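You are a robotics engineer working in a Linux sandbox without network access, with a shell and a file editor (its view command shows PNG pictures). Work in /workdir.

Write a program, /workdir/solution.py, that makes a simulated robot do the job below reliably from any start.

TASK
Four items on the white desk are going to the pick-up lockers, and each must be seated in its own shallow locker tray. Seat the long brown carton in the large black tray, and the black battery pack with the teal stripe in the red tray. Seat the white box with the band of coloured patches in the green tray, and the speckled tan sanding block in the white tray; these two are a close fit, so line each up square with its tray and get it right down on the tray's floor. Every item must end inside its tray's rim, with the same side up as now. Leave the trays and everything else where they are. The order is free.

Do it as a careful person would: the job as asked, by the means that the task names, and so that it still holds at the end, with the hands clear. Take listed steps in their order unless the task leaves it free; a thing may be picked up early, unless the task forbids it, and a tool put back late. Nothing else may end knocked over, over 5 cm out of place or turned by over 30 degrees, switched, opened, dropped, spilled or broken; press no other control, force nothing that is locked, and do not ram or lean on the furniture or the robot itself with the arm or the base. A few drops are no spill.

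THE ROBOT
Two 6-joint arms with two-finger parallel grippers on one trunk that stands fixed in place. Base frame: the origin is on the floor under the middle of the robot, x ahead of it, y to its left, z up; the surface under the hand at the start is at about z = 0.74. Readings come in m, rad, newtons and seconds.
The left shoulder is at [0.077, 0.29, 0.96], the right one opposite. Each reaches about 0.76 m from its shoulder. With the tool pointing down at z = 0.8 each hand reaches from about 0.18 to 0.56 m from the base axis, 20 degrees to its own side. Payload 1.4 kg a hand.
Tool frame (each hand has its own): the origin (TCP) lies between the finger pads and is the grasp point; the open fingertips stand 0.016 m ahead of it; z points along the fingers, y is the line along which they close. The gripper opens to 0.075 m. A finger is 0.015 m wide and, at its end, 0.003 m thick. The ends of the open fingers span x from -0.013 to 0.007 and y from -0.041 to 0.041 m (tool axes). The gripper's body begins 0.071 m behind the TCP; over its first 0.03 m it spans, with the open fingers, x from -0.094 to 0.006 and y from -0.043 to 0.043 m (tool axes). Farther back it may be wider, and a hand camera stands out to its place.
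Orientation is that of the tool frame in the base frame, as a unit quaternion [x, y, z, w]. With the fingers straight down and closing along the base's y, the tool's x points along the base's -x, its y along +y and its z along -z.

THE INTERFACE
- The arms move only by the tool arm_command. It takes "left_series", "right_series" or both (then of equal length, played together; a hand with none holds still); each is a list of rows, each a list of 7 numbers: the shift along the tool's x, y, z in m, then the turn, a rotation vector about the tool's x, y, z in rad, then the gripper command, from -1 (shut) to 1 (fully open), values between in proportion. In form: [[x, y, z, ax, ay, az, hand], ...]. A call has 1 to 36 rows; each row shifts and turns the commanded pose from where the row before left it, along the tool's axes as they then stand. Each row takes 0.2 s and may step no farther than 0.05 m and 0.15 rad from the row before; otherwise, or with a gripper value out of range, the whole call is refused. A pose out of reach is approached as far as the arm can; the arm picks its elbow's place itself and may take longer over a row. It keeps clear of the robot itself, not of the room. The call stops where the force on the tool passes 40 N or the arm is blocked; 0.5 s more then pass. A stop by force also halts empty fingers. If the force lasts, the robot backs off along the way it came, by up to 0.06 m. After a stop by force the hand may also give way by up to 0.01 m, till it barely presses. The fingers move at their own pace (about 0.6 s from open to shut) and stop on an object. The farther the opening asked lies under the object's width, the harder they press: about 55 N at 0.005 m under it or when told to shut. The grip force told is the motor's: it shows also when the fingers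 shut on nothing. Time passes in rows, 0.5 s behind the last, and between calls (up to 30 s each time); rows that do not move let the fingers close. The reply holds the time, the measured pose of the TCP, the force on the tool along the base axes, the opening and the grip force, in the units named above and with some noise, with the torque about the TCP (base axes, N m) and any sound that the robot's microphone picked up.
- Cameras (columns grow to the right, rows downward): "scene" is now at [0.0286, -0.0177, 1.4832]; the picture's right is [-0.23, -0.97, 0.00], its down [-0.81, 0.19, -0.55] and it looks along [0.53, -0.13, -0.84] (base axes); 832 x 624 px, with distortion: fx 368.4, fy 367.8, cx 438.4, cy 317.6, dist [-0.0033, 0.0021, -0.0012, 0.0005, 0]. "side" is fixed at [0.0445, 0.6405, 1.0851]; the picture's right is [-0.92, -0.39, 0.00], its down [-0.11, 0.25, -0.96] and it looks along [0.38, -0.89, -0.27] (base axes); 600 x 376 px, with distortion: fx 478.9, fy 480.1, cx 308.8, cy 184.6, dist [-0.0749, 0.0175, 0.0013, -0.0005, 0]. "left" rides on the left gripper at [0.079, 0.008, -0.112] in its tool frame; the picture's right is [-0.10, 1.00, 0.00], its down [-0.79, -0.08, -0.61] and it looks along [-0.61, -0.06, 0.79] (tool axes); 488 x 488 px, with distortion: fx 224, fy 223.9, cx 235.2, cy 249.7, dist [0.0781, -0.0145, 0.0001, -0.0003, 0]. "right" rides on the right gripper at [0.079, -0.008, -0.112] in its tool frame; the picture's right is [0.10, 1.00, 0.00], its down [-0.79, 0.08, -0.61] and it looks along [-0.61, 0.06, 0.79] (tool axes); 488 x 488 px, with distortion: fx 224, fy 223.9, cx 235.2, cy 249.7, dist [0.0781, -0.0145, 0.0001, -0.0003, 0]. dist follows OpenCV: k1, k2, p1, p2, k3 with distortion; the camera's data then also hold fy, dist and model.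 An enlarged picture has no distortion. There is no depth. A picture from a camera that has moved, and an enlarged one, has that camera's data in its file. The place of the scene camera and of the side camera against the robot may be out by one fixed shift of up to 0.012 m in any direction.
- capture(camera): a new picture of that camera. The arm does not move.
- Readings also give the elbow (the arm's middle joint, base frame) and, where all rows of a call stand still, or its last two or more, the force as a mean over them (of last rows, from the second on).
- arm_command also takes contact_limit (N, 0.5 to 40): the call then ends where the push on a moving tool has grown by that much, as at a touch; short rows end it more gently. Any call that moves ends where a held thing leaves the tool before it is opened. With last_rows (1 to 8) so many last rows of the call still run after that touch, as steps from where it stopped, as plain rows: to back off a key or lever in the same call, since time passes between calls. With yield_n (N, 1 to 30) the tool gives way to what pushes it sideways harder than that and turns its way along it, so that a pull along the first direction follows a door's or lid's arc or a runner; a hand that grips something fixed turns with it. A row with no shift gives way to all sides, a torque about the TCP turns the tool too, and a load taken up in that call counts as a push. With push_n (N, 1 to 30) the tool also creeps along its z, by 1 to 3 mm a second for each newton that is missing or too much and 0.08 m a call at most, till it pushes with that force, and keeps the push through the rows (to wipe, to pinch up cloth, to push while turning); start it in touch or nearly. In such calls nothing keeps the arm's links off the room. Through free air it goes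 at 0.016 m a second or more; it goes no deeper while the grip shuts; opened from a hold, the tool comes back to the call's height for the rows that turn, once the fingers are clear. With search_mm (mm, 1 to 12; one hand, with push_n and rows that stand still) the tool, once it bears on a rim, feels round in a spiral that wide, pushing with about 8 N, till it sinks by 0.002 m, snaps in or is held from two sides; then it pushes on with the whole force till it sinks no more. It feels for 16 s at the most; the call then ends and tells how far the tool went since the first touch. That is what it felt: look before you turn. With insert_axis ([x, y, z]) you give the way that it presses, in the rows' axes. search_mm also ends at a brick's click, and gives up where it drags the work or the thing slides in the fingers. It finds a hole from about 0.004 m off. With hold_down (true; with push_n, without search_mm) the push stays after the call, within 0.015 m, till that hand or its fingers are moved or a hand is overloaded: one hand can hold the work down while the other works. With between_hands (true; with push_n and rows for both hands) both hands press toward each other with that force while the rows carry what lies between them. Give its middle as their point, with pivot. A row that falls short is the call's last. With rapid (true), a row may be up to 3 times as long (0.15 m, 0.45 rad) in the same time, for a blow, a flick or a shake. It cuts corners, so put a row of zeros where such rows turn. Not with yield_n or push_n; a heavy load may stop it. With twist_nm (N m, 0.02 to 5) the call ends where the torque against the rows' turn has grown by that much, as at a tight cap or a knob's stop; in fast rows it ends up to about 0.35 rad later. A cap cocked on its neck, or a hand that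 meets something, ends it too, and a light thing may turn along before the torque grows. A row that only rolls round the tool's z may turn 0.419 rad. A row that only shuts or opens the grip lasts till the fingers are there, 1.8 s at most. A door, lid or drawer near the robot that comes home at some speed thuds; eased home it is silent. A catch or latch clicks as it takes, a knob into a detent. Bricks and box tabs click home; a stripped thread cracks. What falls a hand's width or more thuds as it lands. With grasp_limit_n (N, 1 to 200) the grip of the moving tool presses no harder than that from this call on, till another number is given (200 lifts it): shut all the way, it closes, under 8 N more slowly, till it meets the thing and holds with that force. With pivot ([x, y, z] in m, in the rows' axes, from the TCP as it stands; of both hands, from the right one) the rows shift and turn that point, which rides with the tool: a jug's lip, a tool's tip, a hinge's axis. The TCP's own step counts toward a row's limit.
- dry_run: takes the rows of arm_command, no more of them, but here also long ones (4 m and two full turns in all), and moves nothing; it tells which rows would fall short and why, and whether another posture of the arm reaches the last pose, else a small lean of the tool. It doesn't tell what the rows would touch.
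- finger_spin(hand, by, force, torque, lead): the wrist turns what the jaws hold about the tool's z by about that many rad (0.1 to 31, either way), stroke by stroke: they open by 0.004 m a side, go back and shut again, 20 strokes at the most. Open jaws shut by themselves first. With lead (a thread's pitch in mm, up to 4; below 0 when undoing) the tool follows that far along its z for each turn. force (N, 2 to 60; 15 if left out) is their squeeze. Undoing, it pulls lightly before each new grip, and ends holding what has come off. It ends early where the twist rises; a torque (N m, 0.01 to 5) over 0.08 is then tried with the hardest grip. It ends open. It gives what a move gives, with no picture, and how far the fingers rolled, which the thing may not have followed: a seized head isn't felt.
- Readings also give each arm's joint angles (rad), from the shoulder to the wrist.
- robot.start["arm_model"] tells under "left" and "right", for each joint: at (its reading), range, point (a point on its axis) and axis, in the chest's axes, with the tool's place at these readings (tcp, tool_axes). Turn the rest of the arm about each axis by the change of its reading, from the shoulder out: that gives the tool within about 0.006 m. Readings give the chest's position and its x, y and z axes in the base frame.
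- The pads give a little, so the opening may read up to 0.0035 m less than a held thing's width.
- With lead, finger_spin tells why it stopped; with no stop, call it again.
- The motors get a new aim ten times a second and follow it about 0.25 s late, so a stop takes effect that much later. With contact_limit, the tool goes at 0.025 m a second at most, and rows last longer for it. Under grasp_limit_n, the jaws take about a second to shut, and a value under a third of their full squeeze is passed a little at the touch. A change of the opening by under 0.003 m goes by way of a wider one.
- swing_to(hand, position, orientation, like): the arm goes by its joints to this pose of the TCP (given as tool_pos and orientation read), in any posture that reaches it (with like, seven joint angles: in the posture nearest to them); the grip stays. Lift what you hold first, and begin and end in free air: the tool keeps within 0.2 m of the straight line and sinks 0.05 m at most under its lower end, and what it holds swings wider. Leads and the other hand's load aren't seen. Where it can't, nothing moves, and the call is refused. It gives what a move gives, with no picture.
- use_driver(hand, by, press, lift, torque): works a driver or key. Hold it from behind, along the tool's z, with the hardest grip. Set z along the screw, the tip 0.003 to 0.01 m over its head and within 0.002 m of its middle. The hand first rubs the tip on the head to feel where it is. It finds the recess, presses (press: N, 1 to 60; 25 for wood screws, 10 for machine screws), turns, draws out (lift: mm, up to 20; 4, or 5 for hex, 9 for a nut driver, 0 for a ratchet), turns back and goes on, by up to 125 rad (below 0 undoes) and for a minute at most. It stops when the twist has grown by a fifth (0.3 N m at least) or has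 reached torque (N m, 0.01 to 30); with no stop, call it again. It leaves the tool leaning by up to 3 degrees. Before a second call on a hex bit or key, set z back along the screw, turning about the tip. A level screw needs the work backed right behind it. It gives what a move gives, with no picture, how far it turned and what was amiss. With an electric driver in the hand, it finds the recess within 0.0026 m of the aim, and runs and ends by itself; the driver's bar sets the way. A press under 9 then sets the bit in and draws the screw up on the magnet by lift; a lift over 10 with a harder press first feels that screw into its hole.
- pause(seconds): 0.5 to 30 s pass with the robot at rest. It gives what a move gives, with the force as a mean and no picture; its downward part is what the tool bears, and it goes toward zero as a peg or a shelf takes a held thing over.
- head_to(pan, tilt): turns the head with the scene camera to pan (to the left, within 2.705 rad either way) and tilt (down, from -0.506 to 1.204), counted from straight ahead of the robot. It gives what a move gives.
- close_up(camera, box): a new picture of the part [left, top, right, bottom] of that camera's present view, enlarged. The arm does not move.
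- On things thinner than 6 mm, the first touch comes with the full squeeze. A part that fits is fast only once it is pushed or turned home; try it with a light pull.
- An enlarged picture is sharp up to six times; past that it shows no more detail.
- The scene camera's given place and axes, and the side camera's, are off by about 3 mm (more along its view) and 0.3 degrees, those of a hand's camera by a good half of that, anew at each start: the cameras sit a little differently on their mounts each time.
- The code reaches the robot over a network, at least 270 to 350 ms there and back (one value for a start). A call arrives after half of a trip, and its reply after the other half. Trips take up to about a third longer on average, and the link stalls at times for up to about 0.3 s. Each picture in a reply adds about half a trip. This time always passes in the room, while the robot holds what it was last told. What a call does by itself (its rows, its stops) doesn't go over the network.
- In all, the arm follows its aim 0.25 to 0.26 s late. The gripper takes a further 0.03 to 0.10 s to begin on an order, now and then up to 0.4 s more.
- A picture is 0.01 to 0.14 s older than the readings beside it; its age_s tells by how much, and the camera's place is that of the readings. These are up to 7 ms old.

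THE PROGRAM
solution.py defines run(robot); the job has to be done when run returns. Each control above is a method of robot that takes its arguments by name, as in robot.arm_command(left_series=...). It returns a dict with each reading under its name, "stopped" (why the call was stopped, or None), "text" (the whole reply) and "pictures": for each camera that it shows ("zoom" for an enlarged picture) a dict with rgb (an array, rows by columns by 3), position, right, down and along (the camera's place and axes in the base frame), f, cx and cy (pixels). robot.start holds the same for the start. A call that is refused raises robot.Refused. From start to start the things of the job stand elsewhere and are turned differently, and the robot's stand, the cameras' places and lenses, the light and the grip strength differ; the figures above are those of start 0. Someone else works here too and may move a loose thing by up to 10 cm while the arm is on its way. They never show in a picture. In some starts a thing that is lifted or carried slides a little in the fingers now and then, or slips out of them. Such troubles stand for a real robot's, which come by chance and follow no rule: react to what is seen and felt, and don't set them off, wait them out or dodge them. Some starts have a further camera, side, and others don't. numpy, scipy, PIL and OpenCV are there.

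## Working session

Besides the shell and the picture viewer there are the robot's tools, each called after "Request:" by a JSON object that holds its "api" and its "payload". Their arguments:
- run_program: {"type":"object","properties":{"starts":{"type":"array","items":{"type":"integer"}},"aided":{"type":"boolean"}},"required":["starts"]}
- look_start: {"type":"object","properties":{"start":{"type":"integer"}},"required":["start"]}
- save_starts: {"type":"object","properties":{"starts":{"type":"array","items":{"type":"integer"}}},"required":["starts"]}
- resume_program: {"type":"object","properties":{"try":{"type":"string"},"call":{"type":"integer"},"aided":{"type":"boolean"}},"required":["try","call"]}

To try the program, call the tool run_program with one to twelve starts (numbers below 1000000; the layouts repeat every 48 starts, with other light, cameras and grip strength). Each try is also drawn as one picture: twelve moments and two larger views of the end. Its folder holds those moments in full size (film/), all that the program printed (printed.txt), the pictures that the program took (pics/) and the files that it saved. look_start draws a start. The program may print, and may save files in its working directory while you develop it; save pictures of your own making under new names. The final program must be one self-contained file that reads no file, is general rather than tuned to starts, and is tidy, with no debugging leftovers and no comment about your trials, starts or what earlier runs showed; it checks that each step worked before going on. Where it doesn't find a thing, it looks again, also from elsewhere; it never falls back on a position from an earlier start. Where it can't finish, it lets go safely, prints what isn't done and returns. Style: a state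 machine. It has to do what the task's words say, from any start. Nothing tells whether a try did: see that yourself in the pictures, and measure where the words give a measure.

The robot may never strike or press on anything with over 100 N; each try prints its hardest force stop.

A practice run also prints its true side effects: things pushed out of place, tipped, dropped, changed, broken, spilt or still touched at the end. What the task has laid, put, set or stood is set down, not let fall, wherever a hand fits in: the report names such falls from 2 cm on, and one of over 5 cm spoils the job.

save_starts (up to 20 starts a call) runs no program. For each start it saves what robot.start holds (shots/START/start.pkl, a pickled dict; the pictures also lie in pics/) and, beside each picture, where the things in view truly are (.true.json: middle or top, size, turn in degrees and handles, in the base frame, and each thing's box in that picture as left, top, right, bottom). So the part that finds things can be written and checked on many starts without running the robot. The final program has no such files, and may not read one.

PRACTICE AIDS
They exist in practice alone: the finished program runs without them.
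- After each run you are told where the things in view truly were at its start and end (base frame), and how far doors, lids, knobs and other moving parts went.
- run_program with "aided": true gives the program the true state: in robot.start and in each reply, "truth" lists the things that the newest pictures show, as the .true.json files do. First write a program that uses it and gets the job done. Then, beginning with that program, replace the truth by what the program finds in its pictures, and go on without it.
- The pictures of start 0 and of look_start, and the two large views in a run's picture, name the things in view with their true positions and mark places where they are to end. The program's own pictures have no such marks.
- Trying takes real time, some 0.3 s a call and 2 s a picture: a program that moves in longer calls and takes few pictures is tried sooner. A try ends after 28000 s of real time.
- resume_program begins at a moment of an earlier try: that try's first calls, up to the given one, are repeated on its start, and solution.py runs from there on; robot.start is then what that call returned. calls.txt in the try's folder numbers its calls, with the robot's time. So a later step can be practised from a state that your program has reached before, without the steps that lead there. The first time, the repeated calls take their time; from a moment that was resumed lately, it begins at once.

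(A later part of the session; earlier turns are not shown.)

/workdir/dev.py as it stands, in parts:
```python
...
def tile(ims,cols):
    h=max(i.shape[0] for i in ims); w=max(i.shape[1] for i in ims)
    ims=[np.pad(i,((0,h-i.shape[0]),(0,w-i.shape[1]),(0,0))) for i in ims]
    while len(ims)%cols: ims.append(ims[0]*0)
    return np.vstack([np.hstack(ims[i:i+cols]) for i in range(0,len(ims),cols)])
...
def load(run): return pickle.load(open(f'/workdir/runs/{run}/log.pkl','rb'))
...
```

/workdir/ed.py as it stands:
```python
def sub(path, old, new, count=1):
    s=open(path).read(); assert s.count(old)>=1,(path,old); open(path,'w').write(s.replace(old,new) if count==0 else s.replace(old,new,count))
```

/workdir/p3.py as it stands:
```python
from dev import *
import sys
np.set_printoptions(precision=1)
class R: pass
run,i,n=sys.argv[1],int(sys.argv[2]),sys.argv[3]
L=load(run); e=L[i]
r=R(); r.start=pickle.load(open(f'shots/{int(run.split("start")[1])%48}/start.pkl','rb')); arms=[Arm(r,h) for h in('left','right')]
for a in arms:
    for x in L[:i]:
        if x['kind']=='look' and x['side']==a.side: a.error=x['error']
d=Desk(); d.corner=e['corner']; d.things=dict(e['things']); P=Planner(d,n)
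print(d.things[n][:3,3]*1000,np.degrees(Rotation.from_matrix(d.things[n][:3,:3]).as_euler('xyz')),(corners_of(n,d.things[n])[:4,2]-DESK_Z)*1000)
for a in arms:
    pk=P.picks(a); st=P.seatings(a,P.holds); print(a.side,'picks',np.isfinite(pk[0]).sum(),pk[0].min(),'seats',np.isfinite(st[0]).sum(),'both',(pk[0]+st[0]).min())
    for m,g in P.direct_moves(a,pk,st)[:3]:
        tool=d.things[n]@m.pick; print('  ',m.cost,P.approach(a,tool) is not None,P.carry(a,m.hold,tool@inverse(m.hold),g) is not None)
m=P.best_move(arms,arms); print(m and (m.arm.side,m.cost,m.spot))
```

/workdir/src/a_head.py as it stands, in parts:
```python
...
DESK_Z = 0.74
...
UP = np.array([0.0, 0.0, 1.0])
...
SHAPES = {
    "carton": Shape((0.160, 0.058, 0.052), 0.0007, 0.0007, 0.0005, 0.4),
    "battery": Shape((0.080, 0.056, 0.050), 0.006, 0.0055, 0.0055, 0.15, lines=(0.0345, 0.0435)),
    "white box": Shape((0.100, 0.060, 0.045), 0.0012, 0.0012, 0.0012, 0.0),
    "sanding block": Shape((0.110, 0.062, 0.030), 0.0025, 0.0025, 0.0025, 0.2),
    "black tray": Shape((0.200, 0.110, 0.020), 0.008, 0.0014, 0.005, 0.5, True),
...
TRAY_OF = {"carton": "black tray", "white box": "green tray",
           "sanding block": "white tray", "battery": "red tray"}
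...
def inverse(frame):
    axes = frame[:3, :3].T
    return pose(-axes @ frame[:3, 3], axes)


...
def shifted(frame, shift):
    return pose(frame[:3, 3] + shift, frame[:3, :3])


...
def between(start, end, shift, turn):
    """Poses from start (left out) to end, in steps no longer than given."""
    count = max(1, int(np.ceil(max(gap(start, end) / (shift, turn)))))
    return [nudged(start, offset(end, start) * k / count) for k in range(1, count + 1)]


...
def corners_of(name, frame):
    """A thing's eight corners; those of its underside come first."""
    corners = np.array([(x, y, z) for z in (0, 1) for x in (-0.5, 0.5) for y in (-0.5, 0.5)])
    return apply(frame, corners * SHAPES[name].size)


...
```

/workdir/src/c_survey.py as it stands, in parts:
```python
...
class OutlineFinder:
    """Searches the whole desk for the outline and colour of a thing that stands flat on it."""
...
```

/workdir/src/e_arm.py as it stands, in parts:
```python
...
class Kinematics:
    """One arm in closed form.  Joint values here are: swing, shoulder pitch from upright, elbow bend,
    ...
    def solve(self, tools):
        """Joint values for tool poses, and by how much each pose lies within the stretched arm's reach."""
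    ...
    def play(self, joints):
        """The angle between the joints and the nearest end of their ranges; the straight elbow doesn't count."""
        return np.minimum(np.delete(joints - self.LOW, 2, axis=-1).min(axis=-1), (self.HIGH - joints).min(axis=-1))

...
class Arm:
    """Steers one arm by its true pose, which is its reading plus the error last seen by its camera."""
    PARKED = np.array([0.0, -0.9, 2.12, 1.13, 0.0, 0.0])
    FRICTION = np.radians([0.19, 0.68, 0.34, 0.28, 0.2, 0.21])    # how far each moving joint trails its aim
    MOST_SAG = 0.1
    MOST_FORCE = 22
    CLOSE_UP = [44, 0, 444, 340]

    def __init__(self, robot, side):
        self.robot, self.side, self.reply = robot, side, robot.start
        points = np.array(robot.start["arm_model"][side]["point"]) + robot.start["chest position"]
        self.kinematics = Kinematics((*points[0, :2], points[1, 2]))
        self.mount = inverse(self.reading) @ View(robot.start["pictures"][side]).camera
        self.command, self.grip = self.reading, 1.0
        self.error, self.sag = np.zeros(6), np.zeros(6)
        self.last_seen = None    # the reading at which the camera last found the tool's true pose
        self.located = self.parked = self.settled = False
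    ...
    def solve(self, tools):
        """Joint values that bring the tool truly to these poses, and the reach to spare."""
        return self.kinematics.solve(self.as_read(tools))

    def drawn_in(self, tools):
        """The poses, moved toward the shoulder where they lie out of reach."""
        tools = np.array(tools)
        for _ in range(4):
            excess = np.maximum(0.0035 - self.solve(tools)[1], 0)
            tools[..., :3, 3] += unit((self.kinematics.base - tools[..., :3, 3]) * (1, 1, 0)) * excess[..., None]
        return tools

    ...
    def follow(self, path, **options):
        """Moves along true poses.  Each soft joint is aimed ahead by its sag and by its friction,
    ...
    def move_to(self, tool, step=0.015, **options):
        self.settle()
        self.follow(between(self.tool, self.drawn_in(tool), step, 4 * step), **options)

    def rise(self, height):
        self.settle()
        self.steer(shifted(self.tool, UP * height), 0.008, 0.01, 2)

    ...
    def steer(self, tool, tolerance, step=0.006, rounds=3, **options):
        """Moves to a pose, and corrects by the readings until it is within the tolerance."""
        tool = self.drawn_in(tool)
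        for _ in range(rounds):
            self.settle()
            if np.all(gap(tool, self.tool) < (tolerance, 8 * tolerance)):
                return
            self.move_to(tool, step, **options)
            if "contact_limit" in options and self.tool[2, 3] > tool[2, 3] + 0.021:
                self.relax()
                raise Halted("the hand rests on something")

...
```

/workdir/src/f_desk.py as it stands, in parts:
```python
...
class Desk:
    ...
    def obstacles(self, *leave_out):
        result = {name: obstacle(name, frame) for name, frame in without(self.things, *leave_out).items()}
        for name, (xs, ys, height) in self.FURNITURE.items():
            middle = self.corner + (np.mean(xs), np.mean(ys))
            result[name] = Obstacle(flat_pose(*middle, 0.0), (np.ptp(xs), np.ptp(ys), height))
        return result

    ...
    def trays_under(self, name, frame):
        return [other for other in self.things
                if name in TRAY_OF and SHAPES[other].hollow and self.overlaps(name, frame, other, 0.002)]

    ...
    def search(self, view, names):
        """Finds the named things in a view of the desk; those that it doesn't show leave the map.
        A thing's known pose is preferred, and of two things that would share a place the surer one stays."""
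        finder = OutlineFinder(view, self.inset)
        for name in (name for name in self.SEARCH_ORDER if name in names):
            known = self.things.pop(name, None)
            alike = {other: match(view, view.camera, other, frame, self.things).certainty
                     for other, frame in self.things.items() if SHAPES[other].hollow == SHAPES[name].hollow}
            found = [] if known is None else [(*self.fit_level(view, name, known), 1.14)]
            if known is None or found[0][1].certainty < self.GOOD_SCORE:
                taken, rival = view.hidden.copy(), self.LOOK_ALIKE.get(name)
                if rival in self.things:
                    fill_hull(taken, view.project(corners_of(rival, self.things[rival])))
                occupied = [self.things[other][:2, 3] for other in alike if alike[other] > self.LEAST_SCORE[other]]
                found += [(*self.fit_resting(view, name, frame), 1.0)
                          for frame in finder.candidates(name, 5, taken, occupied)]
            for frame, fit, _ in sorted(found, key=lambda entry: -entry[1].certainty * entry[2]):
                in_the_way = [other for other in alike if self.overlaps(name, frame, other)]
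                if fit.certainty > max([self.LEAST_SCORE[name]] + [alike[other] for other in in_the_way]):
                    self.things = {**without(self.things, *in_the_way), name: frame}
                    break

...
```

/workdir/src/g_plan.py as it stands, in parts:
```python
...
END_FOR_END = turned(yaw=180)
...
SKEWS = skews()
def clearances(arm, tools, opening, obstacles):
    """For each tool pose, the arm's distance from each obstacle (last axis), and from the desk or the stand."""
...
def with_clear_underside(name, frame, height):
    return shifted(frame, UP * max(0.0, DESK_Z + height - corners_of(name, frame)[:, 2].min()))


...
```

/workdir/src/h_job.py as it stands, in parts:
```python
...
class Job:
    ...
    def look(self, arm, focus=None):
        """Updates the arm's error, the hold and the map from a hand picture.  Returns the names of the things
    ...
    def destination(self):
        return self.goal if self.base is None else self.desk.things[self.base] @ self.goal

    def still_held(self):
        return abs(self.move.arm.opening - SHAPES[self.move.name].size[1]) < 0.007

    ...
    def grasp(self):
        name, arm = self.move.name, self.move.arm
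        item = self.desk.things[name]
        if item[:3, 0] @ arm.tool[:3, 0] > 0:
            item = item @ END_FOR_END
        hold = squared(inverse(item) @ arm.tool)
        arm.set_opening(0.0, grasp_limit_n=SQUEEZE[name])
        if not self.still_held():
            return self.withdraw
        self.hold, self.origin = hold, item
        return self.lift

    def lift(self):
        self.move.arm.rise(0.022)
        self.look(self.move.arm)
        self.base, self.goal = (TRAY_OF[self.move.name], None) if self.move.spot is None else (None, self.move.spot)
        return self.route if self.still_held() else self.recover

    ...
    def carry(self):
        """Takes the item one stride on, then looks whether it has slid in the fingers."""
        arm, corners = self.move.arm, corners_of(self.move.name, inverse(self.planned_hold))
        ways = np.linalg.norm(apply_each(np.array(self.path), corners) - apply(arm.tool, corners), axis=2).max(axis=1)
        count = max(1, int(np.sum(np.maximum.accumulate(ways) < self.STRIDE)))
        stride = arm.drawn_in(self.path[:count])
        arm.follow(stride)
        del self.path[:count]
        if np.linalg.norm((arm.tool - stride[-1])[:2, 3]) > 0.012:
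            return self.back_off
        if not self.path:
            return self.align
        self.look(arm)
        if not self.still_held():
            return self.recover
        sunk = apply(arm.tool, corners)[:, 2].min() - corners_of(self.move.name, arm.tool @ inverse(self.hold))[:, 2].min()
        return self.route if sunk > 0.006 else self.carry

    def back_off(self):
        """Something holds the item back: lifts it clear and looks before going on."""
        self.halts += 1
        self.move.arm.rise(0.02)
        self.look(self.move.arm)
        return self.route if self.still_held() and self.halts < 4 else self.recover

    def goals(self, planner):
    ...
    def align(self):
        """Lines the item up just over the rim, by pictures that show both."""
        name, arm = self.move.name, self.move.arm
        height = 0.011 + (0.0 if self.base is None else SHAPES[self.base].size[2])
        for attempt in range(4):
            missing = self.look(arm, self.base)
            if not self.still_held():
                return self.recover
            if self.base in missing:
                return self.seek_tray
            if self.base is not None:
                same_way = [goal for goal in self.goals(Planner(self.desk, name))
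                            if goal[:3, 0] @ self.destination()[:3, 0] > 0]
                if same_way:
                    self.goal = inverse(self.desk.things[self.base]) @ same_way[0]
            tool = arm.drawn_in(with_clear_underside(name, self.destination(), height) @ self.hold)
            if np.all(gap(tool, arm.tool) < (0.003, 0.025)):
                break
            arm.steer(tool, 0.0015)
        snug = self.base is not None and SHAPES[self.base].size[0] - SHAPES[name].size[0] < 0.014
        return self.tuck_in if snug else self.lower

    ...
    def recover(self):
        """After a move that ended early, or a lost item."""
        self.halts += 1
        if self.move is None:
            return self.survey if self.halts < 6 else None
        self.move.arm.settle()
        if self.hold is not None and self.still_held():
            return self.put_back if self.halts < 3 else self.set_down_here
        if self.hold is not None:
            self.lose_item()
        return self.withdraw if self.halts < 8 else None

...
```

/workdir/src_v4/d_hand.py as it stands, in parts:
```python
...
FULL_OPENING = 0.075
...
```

View /workdir/v/a.png

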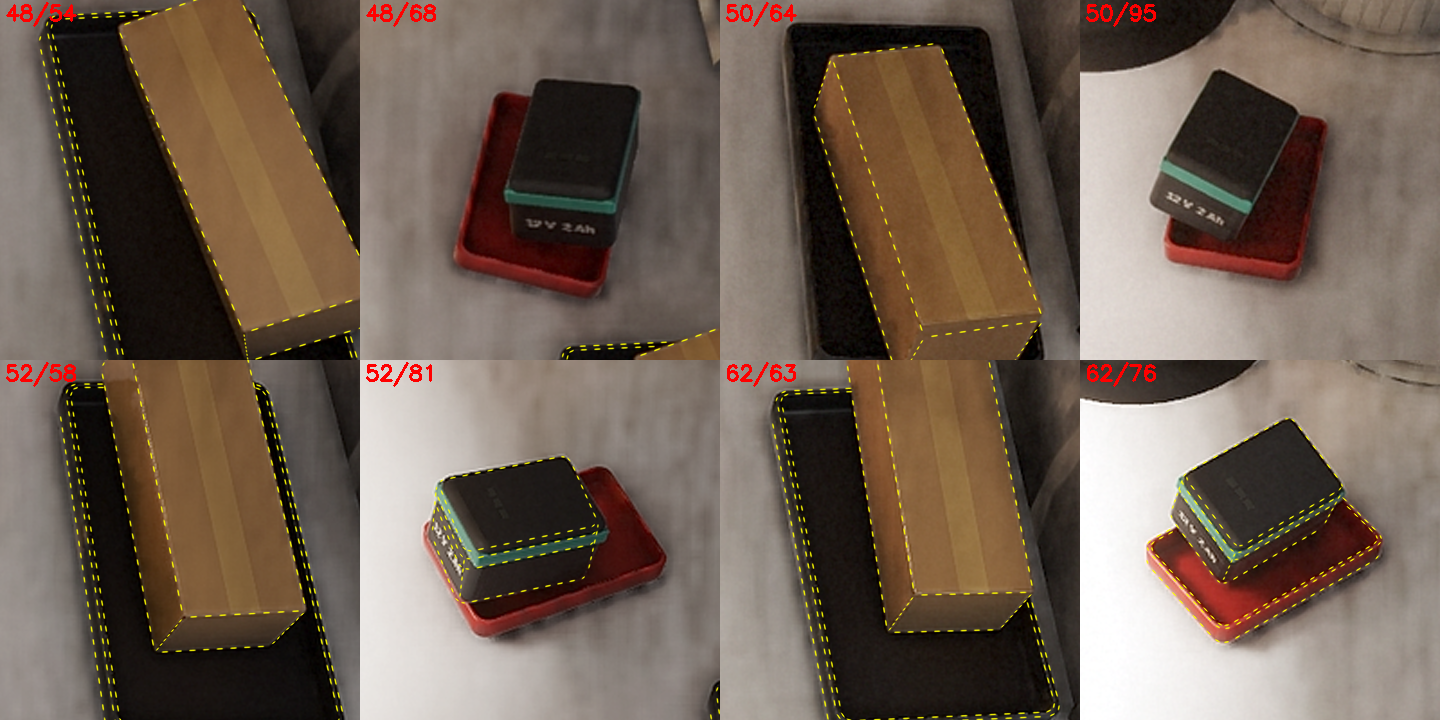

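```bash
cd /workdir && awk '/SABOTAGE/{c++} c==4' runs/014_start52/out.txt | grep -v '^left_[ofgej]\|^right_' | cut -c1-230 | head -75; grep -n '^43[0-6]\|^50[2-6]' runs/014_start52/calls.txt | cut -c1-260; ls runs/014_start52/pics | wc -l
```

```text
   SABOTAGE [ 0.  23.4 20. ] -7.938050948024901
        mv 6 [14.5 18.3 -4.5] miss [-3.3  1.6 -9. ]mm [0.7 1.1 0.2]d sag [-0.  -2.1 -0.8 -2.7 -0.9  0. ] F [13.6, -6.3, -3.4]
        mv 2 [ 3.3 -1.6  9. ] miss [0.2 1.5 9.3]mm [ 0.4 -0.6  0.3]d sag [ 0.  -2.1 -1.8 -2.7 -1.1  0.1] F [-7.2, 4.4, -2.5]
        mv 2 [-0.2 -1.5 -9.3] miss [-0.1  1.5  0.7]mm [ 0.2 -0.1  0.4]d sag [ 0.1 -0.5 -4.2 -2.7 -1.8  0.1] F [-4.2, 1.7, -2.3]
[431 t=681] recover battery
[431 t=681] withdraw battery
   STOPPED 434 stopped in row 5 (left hand): the force on the tool passed its limit at 40 N (the readings are from after the stop); the commanded pose is now the measured one t: 685.1
left_tool_pos: [0.6101, -0.0911, 0.8532]
left_wrist_force: [4.7, -1.9, -1.5]
[434 t=685] recover battery
[436 t=688] withdraw battery
        mv 3 [-1.9  1.3 24.6] miss [ 0.3  0.7 -0.3]mm [-0.1 -0.3  0.1]d sag [ 0.1 -0.4  1.1 -0.5 -0.1  0.1] F [0.4, -0.1, -2.3]
[442 t=696] survey 
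        mv 34 [-387.5  390.   189.1] miss [-7.2  2.3  0.2]mm [-0.8 -1.7 -0.1]d sag [ 0.1 -0.4 -0.8  0.9 -0.1  0.1] F [0.5, 1.5, 1.8]
   search#81 gray:0.60 blay:0.50 caon:0.67 bary:0.58 sack:0.77 whay:0.72 whox:0.76
   search#82 gray:0.59 blay:0.49 caon:0.65 bary:0.55 sack:0.73 whay:0.68 whox:0.74 reay:0.61
   seated ['carton', 'sanding block', 'white box'] unseen [] hard set()
[448 t=710] choose 
   plan battery left lean 55 along -30 z 34 skew 7 spare 25 cost 9.2 
[448 t=710] approach battery
        mv 33 [ 392.  -386.6 -190.6] miss [-14.6 -27.7   2.2]mm [ 0.6 -0.3  0.3]d sag [-3.3  1.2 -1.1  0.9  3.1 -1.9] F [-6.5, 4.4, 1.0]
   look#83 q=0.36 err [  8.6   8.6 -23.1]mm [ 5.1  1.4 -0.8]d blay:0.32/56 caon:0.66/35 bary:0.20/56 reay:0.41/44 MISSING {'battery'}
      lag [ -4.2  -0.7 -16.7] F [-6.5, 4.4, 1.0] w 0.0747 | in tray [-16.4   8.5   0.2] yaw -7.6 h [-3.7 -3.7 -3.8 -3.8] true-mine [-3.5 -6.8  9.8]
[452 t=724] withdraw battery
        mv 2 [ 0.  0. 10.] miss [-0.7  0.  -1.6]mm [-0.1  0.3 -0.3]d sag [-0.3  1.2 -1.1  0.9 -0.3  0. ] F [3.2, -1.8, -1.6]
[458 t=733] survey 
        mv 33 [-369.5  412.1  179.6] miss [-4.3  0.2 -0.5]mm [-0.8 -0.9 -0.9]d sag [-0.3  0.9 -1.1  0.9 -0.2  0. ] F [-0.7, -0.7, 0.6]
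   search#84 gray:0.58 reay:0.59 blay:0.50 caon:0.67 bary:0.56 sack:0.77 whay:0.71 whox:0.75
   seated ['carton', 'sanding block', 'white box'] unseen [] hard {'battery'}
[463 t=743] choose 
   plan battery left lean 55 along -30 z 34 skew 7 spare 26 cost 9.1 
[463 t=743] approach battery
        mv 33 [ 386.6 -386.8 -191.5] miss [-11.3 -22.7  -0.6]mm [ 0.7 -0.1  0.7]d sag [-2.8  1.3 -1.2  0.9  3.  -2. ] F [-8.0, 5.5, -0.1]
   look#85 q=0.39 err [  9.3   8.  -22.9]mm [ 5.2  1.6 -0.7]d reay:0.46/47 blay:0.37/56 caon:0.65/34 bary:0.49/66
      lag [ -4.5  -1.5 -15.1] F [-8.0, 5.5, -0.1] w 0.0747 | in tray [-21.7  -2.8  12.6] yaw -7.7 h [13.9 11.   6.2  3.3] true-mine [-0.7  3.5 -2.5]
        mv 4 [ 0.5 20.5 15.5] miss [-2.2 -2.1 -1.3]mm [-0.1 -0.1 -0.4]d sag [-0.4  1.3 -1.1  0.9 -0.1 -0.1] F [-10.2, 5.6, -0.3]
   plan battery left lean 55 along -30 z 34 skew 7 spare 16 cost 9.9 
[469 t=763] descend battery
        mv 5 [  2.2   2.1 -28.7] miss [-0.7 -0.3 -6.1]mm [ 0.3  0.6 -0.2]d sag [-0.2  2.2 -3.2  2.3 -0.1 -0.1] F [-7.3, 4.0, -0.7]
        mv 2 [0.7 0.3 6.1] miss [-0.8  0.3 -9.3]mm [0.2 0.7 0.1]d sag [-0.2  2.1 -1.4  1.1 -0.1 -0.1] F [4.9, -3.3, 0.4]
   look#86 q=0.54 err [  3.4   7.8 -22. ]mm [ 5.2  1.9 -1.7]d reay:0.68/36 blay:0.45/53 caon:0.63/34 bary:0.53/63
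      lag [-0.8  0.8 -2. ] F [4.9, -3.3, 0.4] w 0.0747 | in tray [-22.9  -2.1  13.2] yaw -7.3 h [14.3 11.7  6.8  4.2] true-mine [ 0.6  2.9 -3.1]
        mv 2 [6.6 0.7 8.9] miss [ 1.4 -2.6  6.7]mm [-0.7 -0.6 -0.3]d sag [-0.2  1.2 -1.4  1.1 -0.1 -0.1] F [4.0, -2.3, -0.5]
        mv 2 [-1.4  2.6 -6.7] miss [ 0.4  0.9 -2. ]mm [0.1 0.2 0.1]d sag [-0.1  1.2 -1.4  1.1  0.2 -0.1] F [-0.8, 0.9, -1.1]
        mv 1 [-0.4 -0.9  2. ] miss [-0.  -0.1  2.4]mm [0.1 0.  0. ]d sag [-0.1  1.2 -1.3  1.1  0.2 -0.1] F [5.5, -2.8, 0.1]
        mv 8 [  0.    0.1 -47.4] miss [-0.8  0.7 -1.8]mm [0.3 0.3 0.1]d sag [-0.1  1.2 -0.7  0.9  0.2 -0.1] F [-3.1, 1.1, 1.4]
   look#87 q=0.60 err [  4.7   8.  -20.1]mm [ 5.1  1.4 -1.2]d reay:0.68/37 blay:0.56/29 caon:0.30/18 bary:0.72/43
      lag [ -4.1   2.4 -18.8] F [-3.1, 1.1, 1.4] w 0.0747 | in tray [-23.4   1.    9.5] yaw -2.0 h [13.2 13.1 -2.  -2.2] true-mine [-1.2  0.7  0.9]
        mv 6 [-0.6 -3.7 -1.3] miss [-1.3  2.2 -6.3]mm [ 0.6  0.5 -0.1]d sag [-0.1  1.2 -0.4  0.4  0.2 -0.1] F [-7.3, 6.0, 1.0]
        mv 2 [ 1.3 -2.2  6.3] miss [-1.   0.6 -7.4]mm [0.2 0.4 0.2]d sag [-0.2  1.2 -0.4  0.3  0.2 -0.5] F [-1.6, 0.6, -1.2]
        mv 2 [ 1.  -0.6  7.4] miss [ 0.3 -1.   0.6]mm [ 0.  -0.3  0.1]d sag [-0.2  0.7 -0.4  0.3  0.2 -0.5] F [5.5, -1.9, -1.7]
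[494 t=800] grasp battery
   width 0.0575 43.3
[496 t=803] lift battery
        mv 3 [ 0.  0. 22.] miss [-3.3  2.6 -1.9]mm [0.7 0.8 0.2]d sag [-0.2  0.7 -0.4 -0.5  0.2 -0.3] F [2.2, 0.2, -2.0]
   look#88 q=0.55 err [ -1.   14.3 -22. ]mm [ 5.5  1.9 -1.9]d reay:0.72/25 blay:0.48/37 caon:0.61/28
      lag [ 4.5 -6.8  7.9] F [2.2, 0.2, -2.0] w 0.0572 hold [-34.3  -0.7  49.5] d [-4.7 -0.7 14.8]mm [0.7 3.2 8.7]d | in tray [-36.6  -8.2  13.4] yaw -4.0 h [17.4 15.3  3.5  1.4] true-mine [-0.5  1.3 -1. ]
[500 t=807] route battery
        mv 4 [-2.8  1.9 31.6] miss [ -4.4   3.7 -18.7]mm [1.3 1.7 0.2]d sag [-0.2  0.7 -1.6 -0.5 -0.1 -0.3] F [-0.8, 0.6, -5.3]
   STOPPED 504 stopped in row 2 (left hand): the force on the tool passed its limit at 40 N (the readings are from after the stop); the commanded pose is now the measured one t: 815.5
left_tool_pos: [0.5731, -0.0722, 0.8364]
left_wrist_force: [-0.2, -0.1, -3.7]
[504 t=816] recover battery
[506 t=818] put_back battery
[506 t=818] route battery
        mv 3 [-3.2  2.3 20.5] miss [-4.3  3.4 -2.5]mm [0.6 0.5 0.1]d sag [-0.2 -0.1  0.7  1.  -0.2 -0.1] F [10.0, -5.5, -3.6]
        mv 1 [ 4.3 -3.4  2.5] miss [ 3.3 -1.6 20. ]mm [-1.  -1.8 -0.1]d sag [-0.2  0.7 -3.8  2.5 -0.2 -0.1] F [0.9, 0.0, -2.3]
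   STOPPED 512 stopped in row 5 (left hand): the force on the tool passed its limit at 40 N (the readings are from after the stop); the commanded pose is now the measured one t: 828.2
left_tool_pos: [0.5747, -0.0729, 0.8429]
left_wrist_force: [8.8, -4.4, 0.4]
[512 t=828] recover battery
[514 t=831] put_back battery
[514 t=831] route battery
        mv 3 [-3.6  2.5 21.9] miss [-3.4  2.6  7.3]mm [0.5 0.3 0.1]d sag [-0.2  0.6 -0.2  0.1 -0.1 -0.1] F [-2.7, 1.7, -1.3]
        mv 1 [ 3.4 -2.6 -7.3] miss [ -3.2   2.4 -16.1]mm [1.  1.2 0.1]d sag [-0.2  0.6 -0.7 -0.6 -0.1 -0.1] F [6.7, -4.3, -2.4]
430:430 679.4 s arm_command
431:431 680.7 s pause
432:432 681.9 s arm_command
433:433 683.2 s pause
434:434 685.1 s arm_command
435:435 686.5 s pause
436:436 687.9 s pause
502:502 812.1 s pause
503:503 813.5 s pause
504:504 815.5 s arm_command
505:505 817.0 s pause
506:506 818.4 s pause
224
```

```bash
cd /workdir && grep -A8 STOPPED runs/014_start52/out.txt | grep 'STOPPED\|left_j\|left_or' | cut -c1-100; python - <<'E'
from dev import *
np.set_printoptions(precision=1)
M=pickle.load(open('runs/014_start52/moves.pkl','rb'))
for m in M:
    if 670<m['t']<700 or 795<m['t']<850: print(m['t'],m['held'],'q0',np.degrees(m['q0']),'goal',np.degrees(m['path'][-1]),'cmd',np.degrees(m['c1']),'q1',np.degrees(m['q1']),m['F'])
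print(np.degrees(Kinematics.FOREARM_RISE))
E
```

```text
   STOPPED 434 stopped in row 5 (left hand): the force on the tool passed its limit at 40 N (the rea
left_orientation: [0.518, 0.684, -0.32, 0.402]
left_joint angles: [0.476, 1.319, 0.0, 0.527, 0.403, 0.853, -0.463]
   STOPPED 504 stopped in row 2 (left hand): the force on the tool passed its limit at 40 N (the rea
left_orientation: [0.465, 0.81, -0.204, 0.293]
left_joint angles: [0.555, 1.265, 0.0, 0.508, 0.723, 1.201, -0.361]
   STOPPED 512 stopped in row 5 (left hand): the force on the tool passed its limit at 40 N (the rea
left_orientation: [0.456, 0.814, -0.201, 0.297]
left_joint angles: [0.557, 1.265, 0.0, 0.487, 0.733, 1.215, -0.342]
   STOPPED 521 stopped in row 5 (left hand): the force on the tool passed its limit at 40 N (the rea
left_orientation: [0.455, 0.822, -0.197, 0.281]
left_joint angles: [0.564, 1.265, 0.0, 0.485, 0.768, 1.225, -0.335]
   STOPPED 524 stopped in row 4 (left hand): the force on the tool changed by as much as was asked; 
left_orientation: [0.455, 0.818, -0.199, 0.291]
left_joint angles: [0.562, 1.239, 0.0, 0.529, 0.73, 1.22, -0.335]
674.0 True q0 [-27.4  80.8  28.1  19.9 -40.7  26.6] goal [-27.4  80.7  27.1  19.7 -40.9  26.7] cmd [-27.1  78.6  25.   16.8 -42.3  26.9] q1 [-27.4  78.4  29.5  19.4 -40.3  27. ] [-7.2, 4.4, -2.5]
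678.1 True q0 [-27.4  78.4  29.5  19.4 -40.3  27. ] goal [-27.4  80.7  27.1  19.7 -40.9  26.7] cmd [-27.1  80.9  22.6  17.3 -42.9  26.5] q1 [-27.3  79.4  29.5  18.6 -40.5  26.6] [-4.2, 1.7, -2.3]
693.2 False q0 [-27.3  76.7  28.7  23.3 -41.2  26.6] goal [-27.3  74.7  27.1  26.9 -41.2  26.6] cmd [-27.3  73.6  27.8  26.7 -41.2  26.6] q1 [-27.2  73.6  29.5  25.2 -41.2  26.6] [0.4, -0.1, -2.3]
796.1 False q0 [-31.7  76.4  32.7  26.7 -22.2  21.1] goal [-31.8  75.7  33.2  26.  -22.3  20.8] cmd [-32.2  76.2  33.1  26.1 -21.9  20.1] q1 [-31.8  76.3  33.5  25.6 -22.3  20.6] [-1.6, 0.6, -1.2]
800.1 False q0 [-31.8  76.3  33.5  25.6 -22.3  20.6] goal [-31.8  75.7  33.2  26.  -22.3  20.8] cmd [-32.2  75.7  32.4  26.6 -22.   20.5] q1 [-31.9  75.5  33.4  25.6 -21.9  20.6] [5.5, -1.9, -1.7]
807.4 True q0 [-31.9  75.4  32.9  27.4 -22.   20.6] goal [-31.9  74.7  29.3  31.7 -22.   20.6] cmd [-32.2  74.7  28.5  31.5 -22.   20.5] q1 [-31.9  74.1  30.4  32.2 -21.7  20.6] [2.2, 0.2, -2.0]
813.5 True q0 [-31.9  74.1  30.4  32.2 -21.7  20.6] goal [-31.9  72.1  27.1  37.5 -21.7  20.6] cmd [-32.1  72.1  25.2  37.2 -22.   20.5] q1 [-31.9  73.   28.7  37.3 -21.6  20.7] [-0.8, 0.6, -5.3]
823.1 True q0 [-31.8  73.1  27.5  40.5 -21.3  20.7] goal [-31.8  70.9  27.1  43.  -21.3  20.7] cmd [-31.8  70.1  27.5  44.3 -21.3  20.7] q1 [-31.8  68.7  31.7  41.5 -21.1  20.7] [10.0, -5.5, -3.6]
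826.4 True q0 [-31.8  68.7  31.7  41.5 -21.1  20.7] goal [-31.8  70.9  27.1  43.  -21.3  20.7] cmd [-31.8  72.3  22.9  45.8 -21.6  20.6] q1 [-31.8  68.9  27.5  42.6 -21.1  20.7] [0.9, 0.0, -2.3]
835.3 True q0 [-31.9  72.6  27.5  42.4 -20.5  19.5] goal [-31.9  70.3  27.1  45.1 -20.6  19.5] cmd [-31.9  70.3  26.6  45.4 -20.5  19.6] q1 [-31.9  69.1  27.7  46.3 -20.3  19.6] [-2.7, 1.7, -1.3]
839.2 True q0 [-31.9  69.1  27.7  46.3 -20.3  19.6] goal [-31.9  70.3  27.1  45.1 -20.6  19.5] cmd [-31.9  71.6  26.   44.2 -20.8  19.5] q1 [-31.9  71.1  28.6  44.5 -20.4  19.6] [6.7, -4.3, -2.4]
13.76078511179124
```

```bash
cd /workdir && python - <<'E'
from ed import sub
sub('src/f_desk.py','''        A thing's known pose is preferred, and of two things that would share a place the surer one stays."""
        finder = OutlineFinder(view, self.inset)
        for name in (name for name in self.SEARCH_ORDER if name in names):
''','''        A thing's known pose is preferred, and of two things that would share a place the surer one stays.
        Known trays are checked last, when it is clear which items hide parts of them."""
        finder = OutlineFinder(view, self.inset)
        for name in sorted((name for name in self.SEARCH_ORDER if name in names),
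                           key=lambda name: SHAPES[name].hollow and name in self.things):
''')
sub('src/e_arm.py','''    def drawn_in(self, tools):
        """The poses, moved toward the shoulder where they lie out of reach."""
        tools = np.array(tools)
        for _ in range(4):
            excess = np.maximum(0.0035 - self.solve(tools)[1], 0)
''','''    def drawn_in(self, tools, spare=EASY_REACH):
        """The poses, moved toward the shoulder where they leave less reach to spare than given."""
        tools = np.array(tools)
        for _ in range(4):
            excess = np.maximum(spare - self.solve(tools)[1], 0)
''')
sub('src/e_arm.py','''    MOST_FORCE = 22
''','''    MOST_FORCE = 22
    FULL_REACH = 0.0035    # reach to spare; as the elbow straightens, the force readings become useless
    EASY_REACH = 0.008
''')
sub('src/e_arm.py','self.follow(between(self.tool, self.drawn_in(tool), step, 4 * step), **options)','self.follow(between(self.tool, self.drawn_in(tool, self.FULL_REACH), step, 4 * step), **options)')
sub('src/e_arm.py','self.steer(shifted(self.tool, UP * height), 0.008, 0.01, 2)','self.steer(self.drawn_in(shifted(self.tool, UP * height)), 0.008, 0.01, 2)')
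sub('src/e_arm.py','''        tool = self.drawn_in(tool)
        for _ in range(rounds):''','''        tool = self.drawn_in(tool, self.FULL_REACH)
        for _ in range(rounds):''')
sub('src/h_job.py','tool = arm.drawn_in(with_clear_underside(name, self.destination(), height) @ self.hold)','tool = arm.drawn_in(with_clear_underside(name, self.destination(), height) @ self.hold, Arm.FULL_REACH)')
sub('src/h_job.py','''            return self.put_back if self.halts < 3 else self.set_down_here
''','''            return self.back_off if self.halts < 3 else self.put_back if self.halts < 5 else self.set_down_here
''')
sub('src/h_job.py','''        """Something holds the item back: lifts it clear and looks before going on."""
        self.halts += 1
        self.move.arm.rise(0.02)
        self.look(self.move.arm)
        return self.route if self.still_held() and self.halts < 4 else self.recover
''','''        """Something held the item back: lifts it clear and looks before going on."""
        name, arm = self.move.name, self.move.arm
        arm.rise(np.clip(DESK_Z + 0.045 - corners_of(name, arm.tool @ inverse(self.hold))[:, 2].min(), 0.01, 0.03))
        self.look(arm)
        return self.route if self.still_held() else self.recover
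''')
sub('src/h_job.py','''> 0.012:
            return self.back_off
''','''> 0.012:
            return self.recover
''')
sub('src/h_job.py','''        self.hold, self.origin = hold, item
        return self.lift
''','''        self.hold, self.origin = hold, item
        self.base, self.goal = (TRAY_OF[name], None) if self.move.spot is None else (None, self.move.spot)
        return self.lift
''')
sub('src/h_job.py','''        self.base, self.goal = (TRAY_OF[self.move.name], None) if self.move.spot is None else (None, self.move.spot)
        return self.route if self.still_held()''','''        return self.route if self.still_held()''')
sub('src/h_job.py','return self.withdraw if self.halts < 8 else None','return self.withdraw if self.halts < 10 else None')
E
cat > p4.py <<'E'
exec(open('p3.py').read().split('for a in arms:\n    pk')[0])
for a in arms:
    centres,axes=np.tile(np.eye(4),(2,len(P.holds),1,1,1)); centres[:,0,:3,3],axes[:,0,:3,:3]=P.holds[:,:3,3],P.holds[:,:3,:3]
    o=centres@SKEWS[0]@axes; o=np.concatenate([o,END_FOR_END@o],axis=1); T=(d.things[n]@o).reshape(-1,4,4)
    j,sp=a.solve(T); ok=(sp>.003)&(a.kinematics.play(j)>.05); idx=np.flatnonzero(ok)
    ob=d.obstacles(*d.trays_under(n,d.things[n])); ap,ab=clearances(a,T[idx],FULL_OPENING,ob)
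    k=list(ob).index(n); other=np.delete(ap,k,1); sc=np.minimum(other.min(1),3*ap[:,k]); print(a.side,len(idx))
    for b in np.argsort(-sc)[:4]: print('  hold',idx[b]//50,'skew',idx[b]%25,{kk:round(v*1000,1) for kk,v in zip(ob,ap[b]) if v<.012},ab[b]*1000)
E
python p4.py 014_start62 63 carton; grep -A3 -B12 'SABOTAGE \[37' runs/014_start62/out.txt | cut -c1-250
```

```text
[ 491.3 -253.8  752.1] [-0.1 -7.1  1.5] [ 2.2  2.2 22.  21.9]
left 137
  hold 283 skew 18 {'carton': np.float64(0.6), 'tent': np.float64(0.8)} 15.77279329206782
  hold 262 skew 18 {'carton': np.float64(0.8), 'tent': np.float64(0.8)} 21.510054642093102
  hold 263 skew 18 {'carton': np.float64(0.8), 'tent': np.float64(0.8)} 27.46400690461126
  hold 243 skew 18 {'carton': np.float64(0.9), 'tent': np.float64(0.6)} 29.43323182662794
right 6627
  hold 248 skew 18 {'carton': np.float64(0.9), 'tent': np.float64(1.9)} 29.11752362791187
  hold 249 skew 18 {'carton': np.float64(0.9), 'tent': np.float64(1.9)} 35.07147589043002
  hold 266 skew 18 {'carton': np.float64(0.8), 'tent': np.float64(1.6)} 25.268884017961124
  hold 267 skew 18 {'carton': np.float64(0.8), 'tent': np.float64(1.6)} 31.22283628047928
      lag [ 3.2  1.9 11. ] F [4.4, 1.4, -1.7] w 0.057 hold [ 0.7 -0.6 38. ] d [-0. -0.  0.]mm [-0.2  0.  -0. ]d
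        mv 2 [ -3.8 -26.3  -0.5] miss [0.9 0.4 2.5]mm [ 0.3 -0.3  0.4]d sag [ 0.2 -1.2 -0.2  0.   0.2 -0.3] F [4.0, 1.2, -2.1]
   look#60 q=0.51 err [ 0.3 -6.2  2.1]mm [ 0.8 -2.2  1.5]d blay:0.34/38 bary:0.40/32
      lag [3.4 0.5 9.9] F [4.0, 1.2, -2.1] w 0.057 hold [ 0.7 -0.5 38.1] d [0.  0.1 0.1]mm [-0.  -0.1  0.1]d | in tray [ 4.1 29.1 43.1] yaw -1.5 h [40.9 37.7 40.4 37.3] true-mine [ 1.4 -0.8  5. ]
        mv 2 [ -2.6 -26.7  -2.7] miss [1.4 0.6 2.6]mm [ 0.1 -0.5  0.1]d sag [ 0.2 -1.2 -0.2  0.  -0.1 -0.3] F [3.6, 1.1, -2.4]
[341 t=552] align carton
   look#61 q=0.60 err [ 0.  -6.5  4.3]mm [ 0.7 -1.6  1.4]d blay:0.49/10 bary:0.78/21
      lag [ 3.3 -0.8  9.6] F [3.6, 1.1, -2.4] w 0.057 hold [ 0.7 -0.6 38.2] d [ 0.  -0.1  0.1]mm [-0. -0. -0.]d | in tray [ 1.2  0.6 45.3] yaw -0.4 h [45.  38.1 44.4 37.5] true-mine [1.9 0.2 1.9]
        mv 2 [ -1.3  -0.5 -10.7] miss [ 0.2 -1.2  1.7]mm [-0.1 -0.2  0.3]d sag [ 0.1 -1.2 -0.1  0.  -0.1 -0.3] F [-0.8, 0.2, 1.1]
        mv 1 [-0.2  1.2 -1.7] miss [ 0.3 -0.6  0.2]mm [-0.1 -0.1  0.4]d sag [ 0.1 -0.8 -0.1  0.  -0.1 -0.3] F [-1.8, -0.5, -1.3]
   look#62 q=0.59 err [ 0.1 -7.2  5. ]mm [ 0.8 -1.6  1.3]d blay:0.47/11 bary:0.81/19
      lag [2.5 2.2 2.6] F [-1.8, -0.5, -1.3] w 0.057 hold [ 0.7 -0.6 38.2] d [0. 0. 0.]mm [0.1 0.  0.1]d | in tray [ 0.4 -1.5 35.4] yaw 0.4 h [34.9 27.8 35.1 27.9] true-mine [1.8 0.2 1.8]
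   SABOTAGE [37.1  0.  24. ] -2.7339320811681738
        mv 7 [36.5  6.2 -4.1] miss [ 0.5 -0.  -0.3]mm [ 0.1  0.1 -0.3]d sag [ 0.1 -0.7 -0.2  0.  -0.1  0.2] F [-4.2, -0.5, -0.4]
[352 t=568] recover carton
[352 t=568] withdraw carton
```

```bash
cd /workdir && ls && cat build.sh && wc -l src/*.py
```

```text
build.sh
c1.py
cr.py
d1.py
d2.py
d3.py
d4.py
d5.py
dev.py
ed.py
exp1.py
exp2.py
explib.py
fr.py
g1.py
hand_fits.pkl
ih.py
ih2.py
ih3.py
kin.py
p1.py
p2.py
p3.py
p4.py
pics
r1.py
rl.py
rs.py
rs2.py
runs
s2.py
shots
solution.py
src
src_v1
src_v2
src_v3
src_v4
st.py
start0
sv.py
t1.py
t2.py
t3.py
t4.py
t5.py
tab.py
util.py
v
#!/bin/bash
cd /workdir
if [ "$1" = final ]; then cat src/[a-y]_*.py > solution.py; else cat src/[a-z]_*.py > solution.py; fi
python -c "import ast;ast.parse(open('solution.py').read())" && wc -l solution.py
  142 src/a_head.py
  369 src/b_vision.py
  104 src/c_survey.py
   39 src/d_hand.py
  220 src/e_arm.py
  178 src/f_desk.py
  234 src/g_plan.py
  435 src/h_job.py
   87 src/z_dev.py
 1808 total
```

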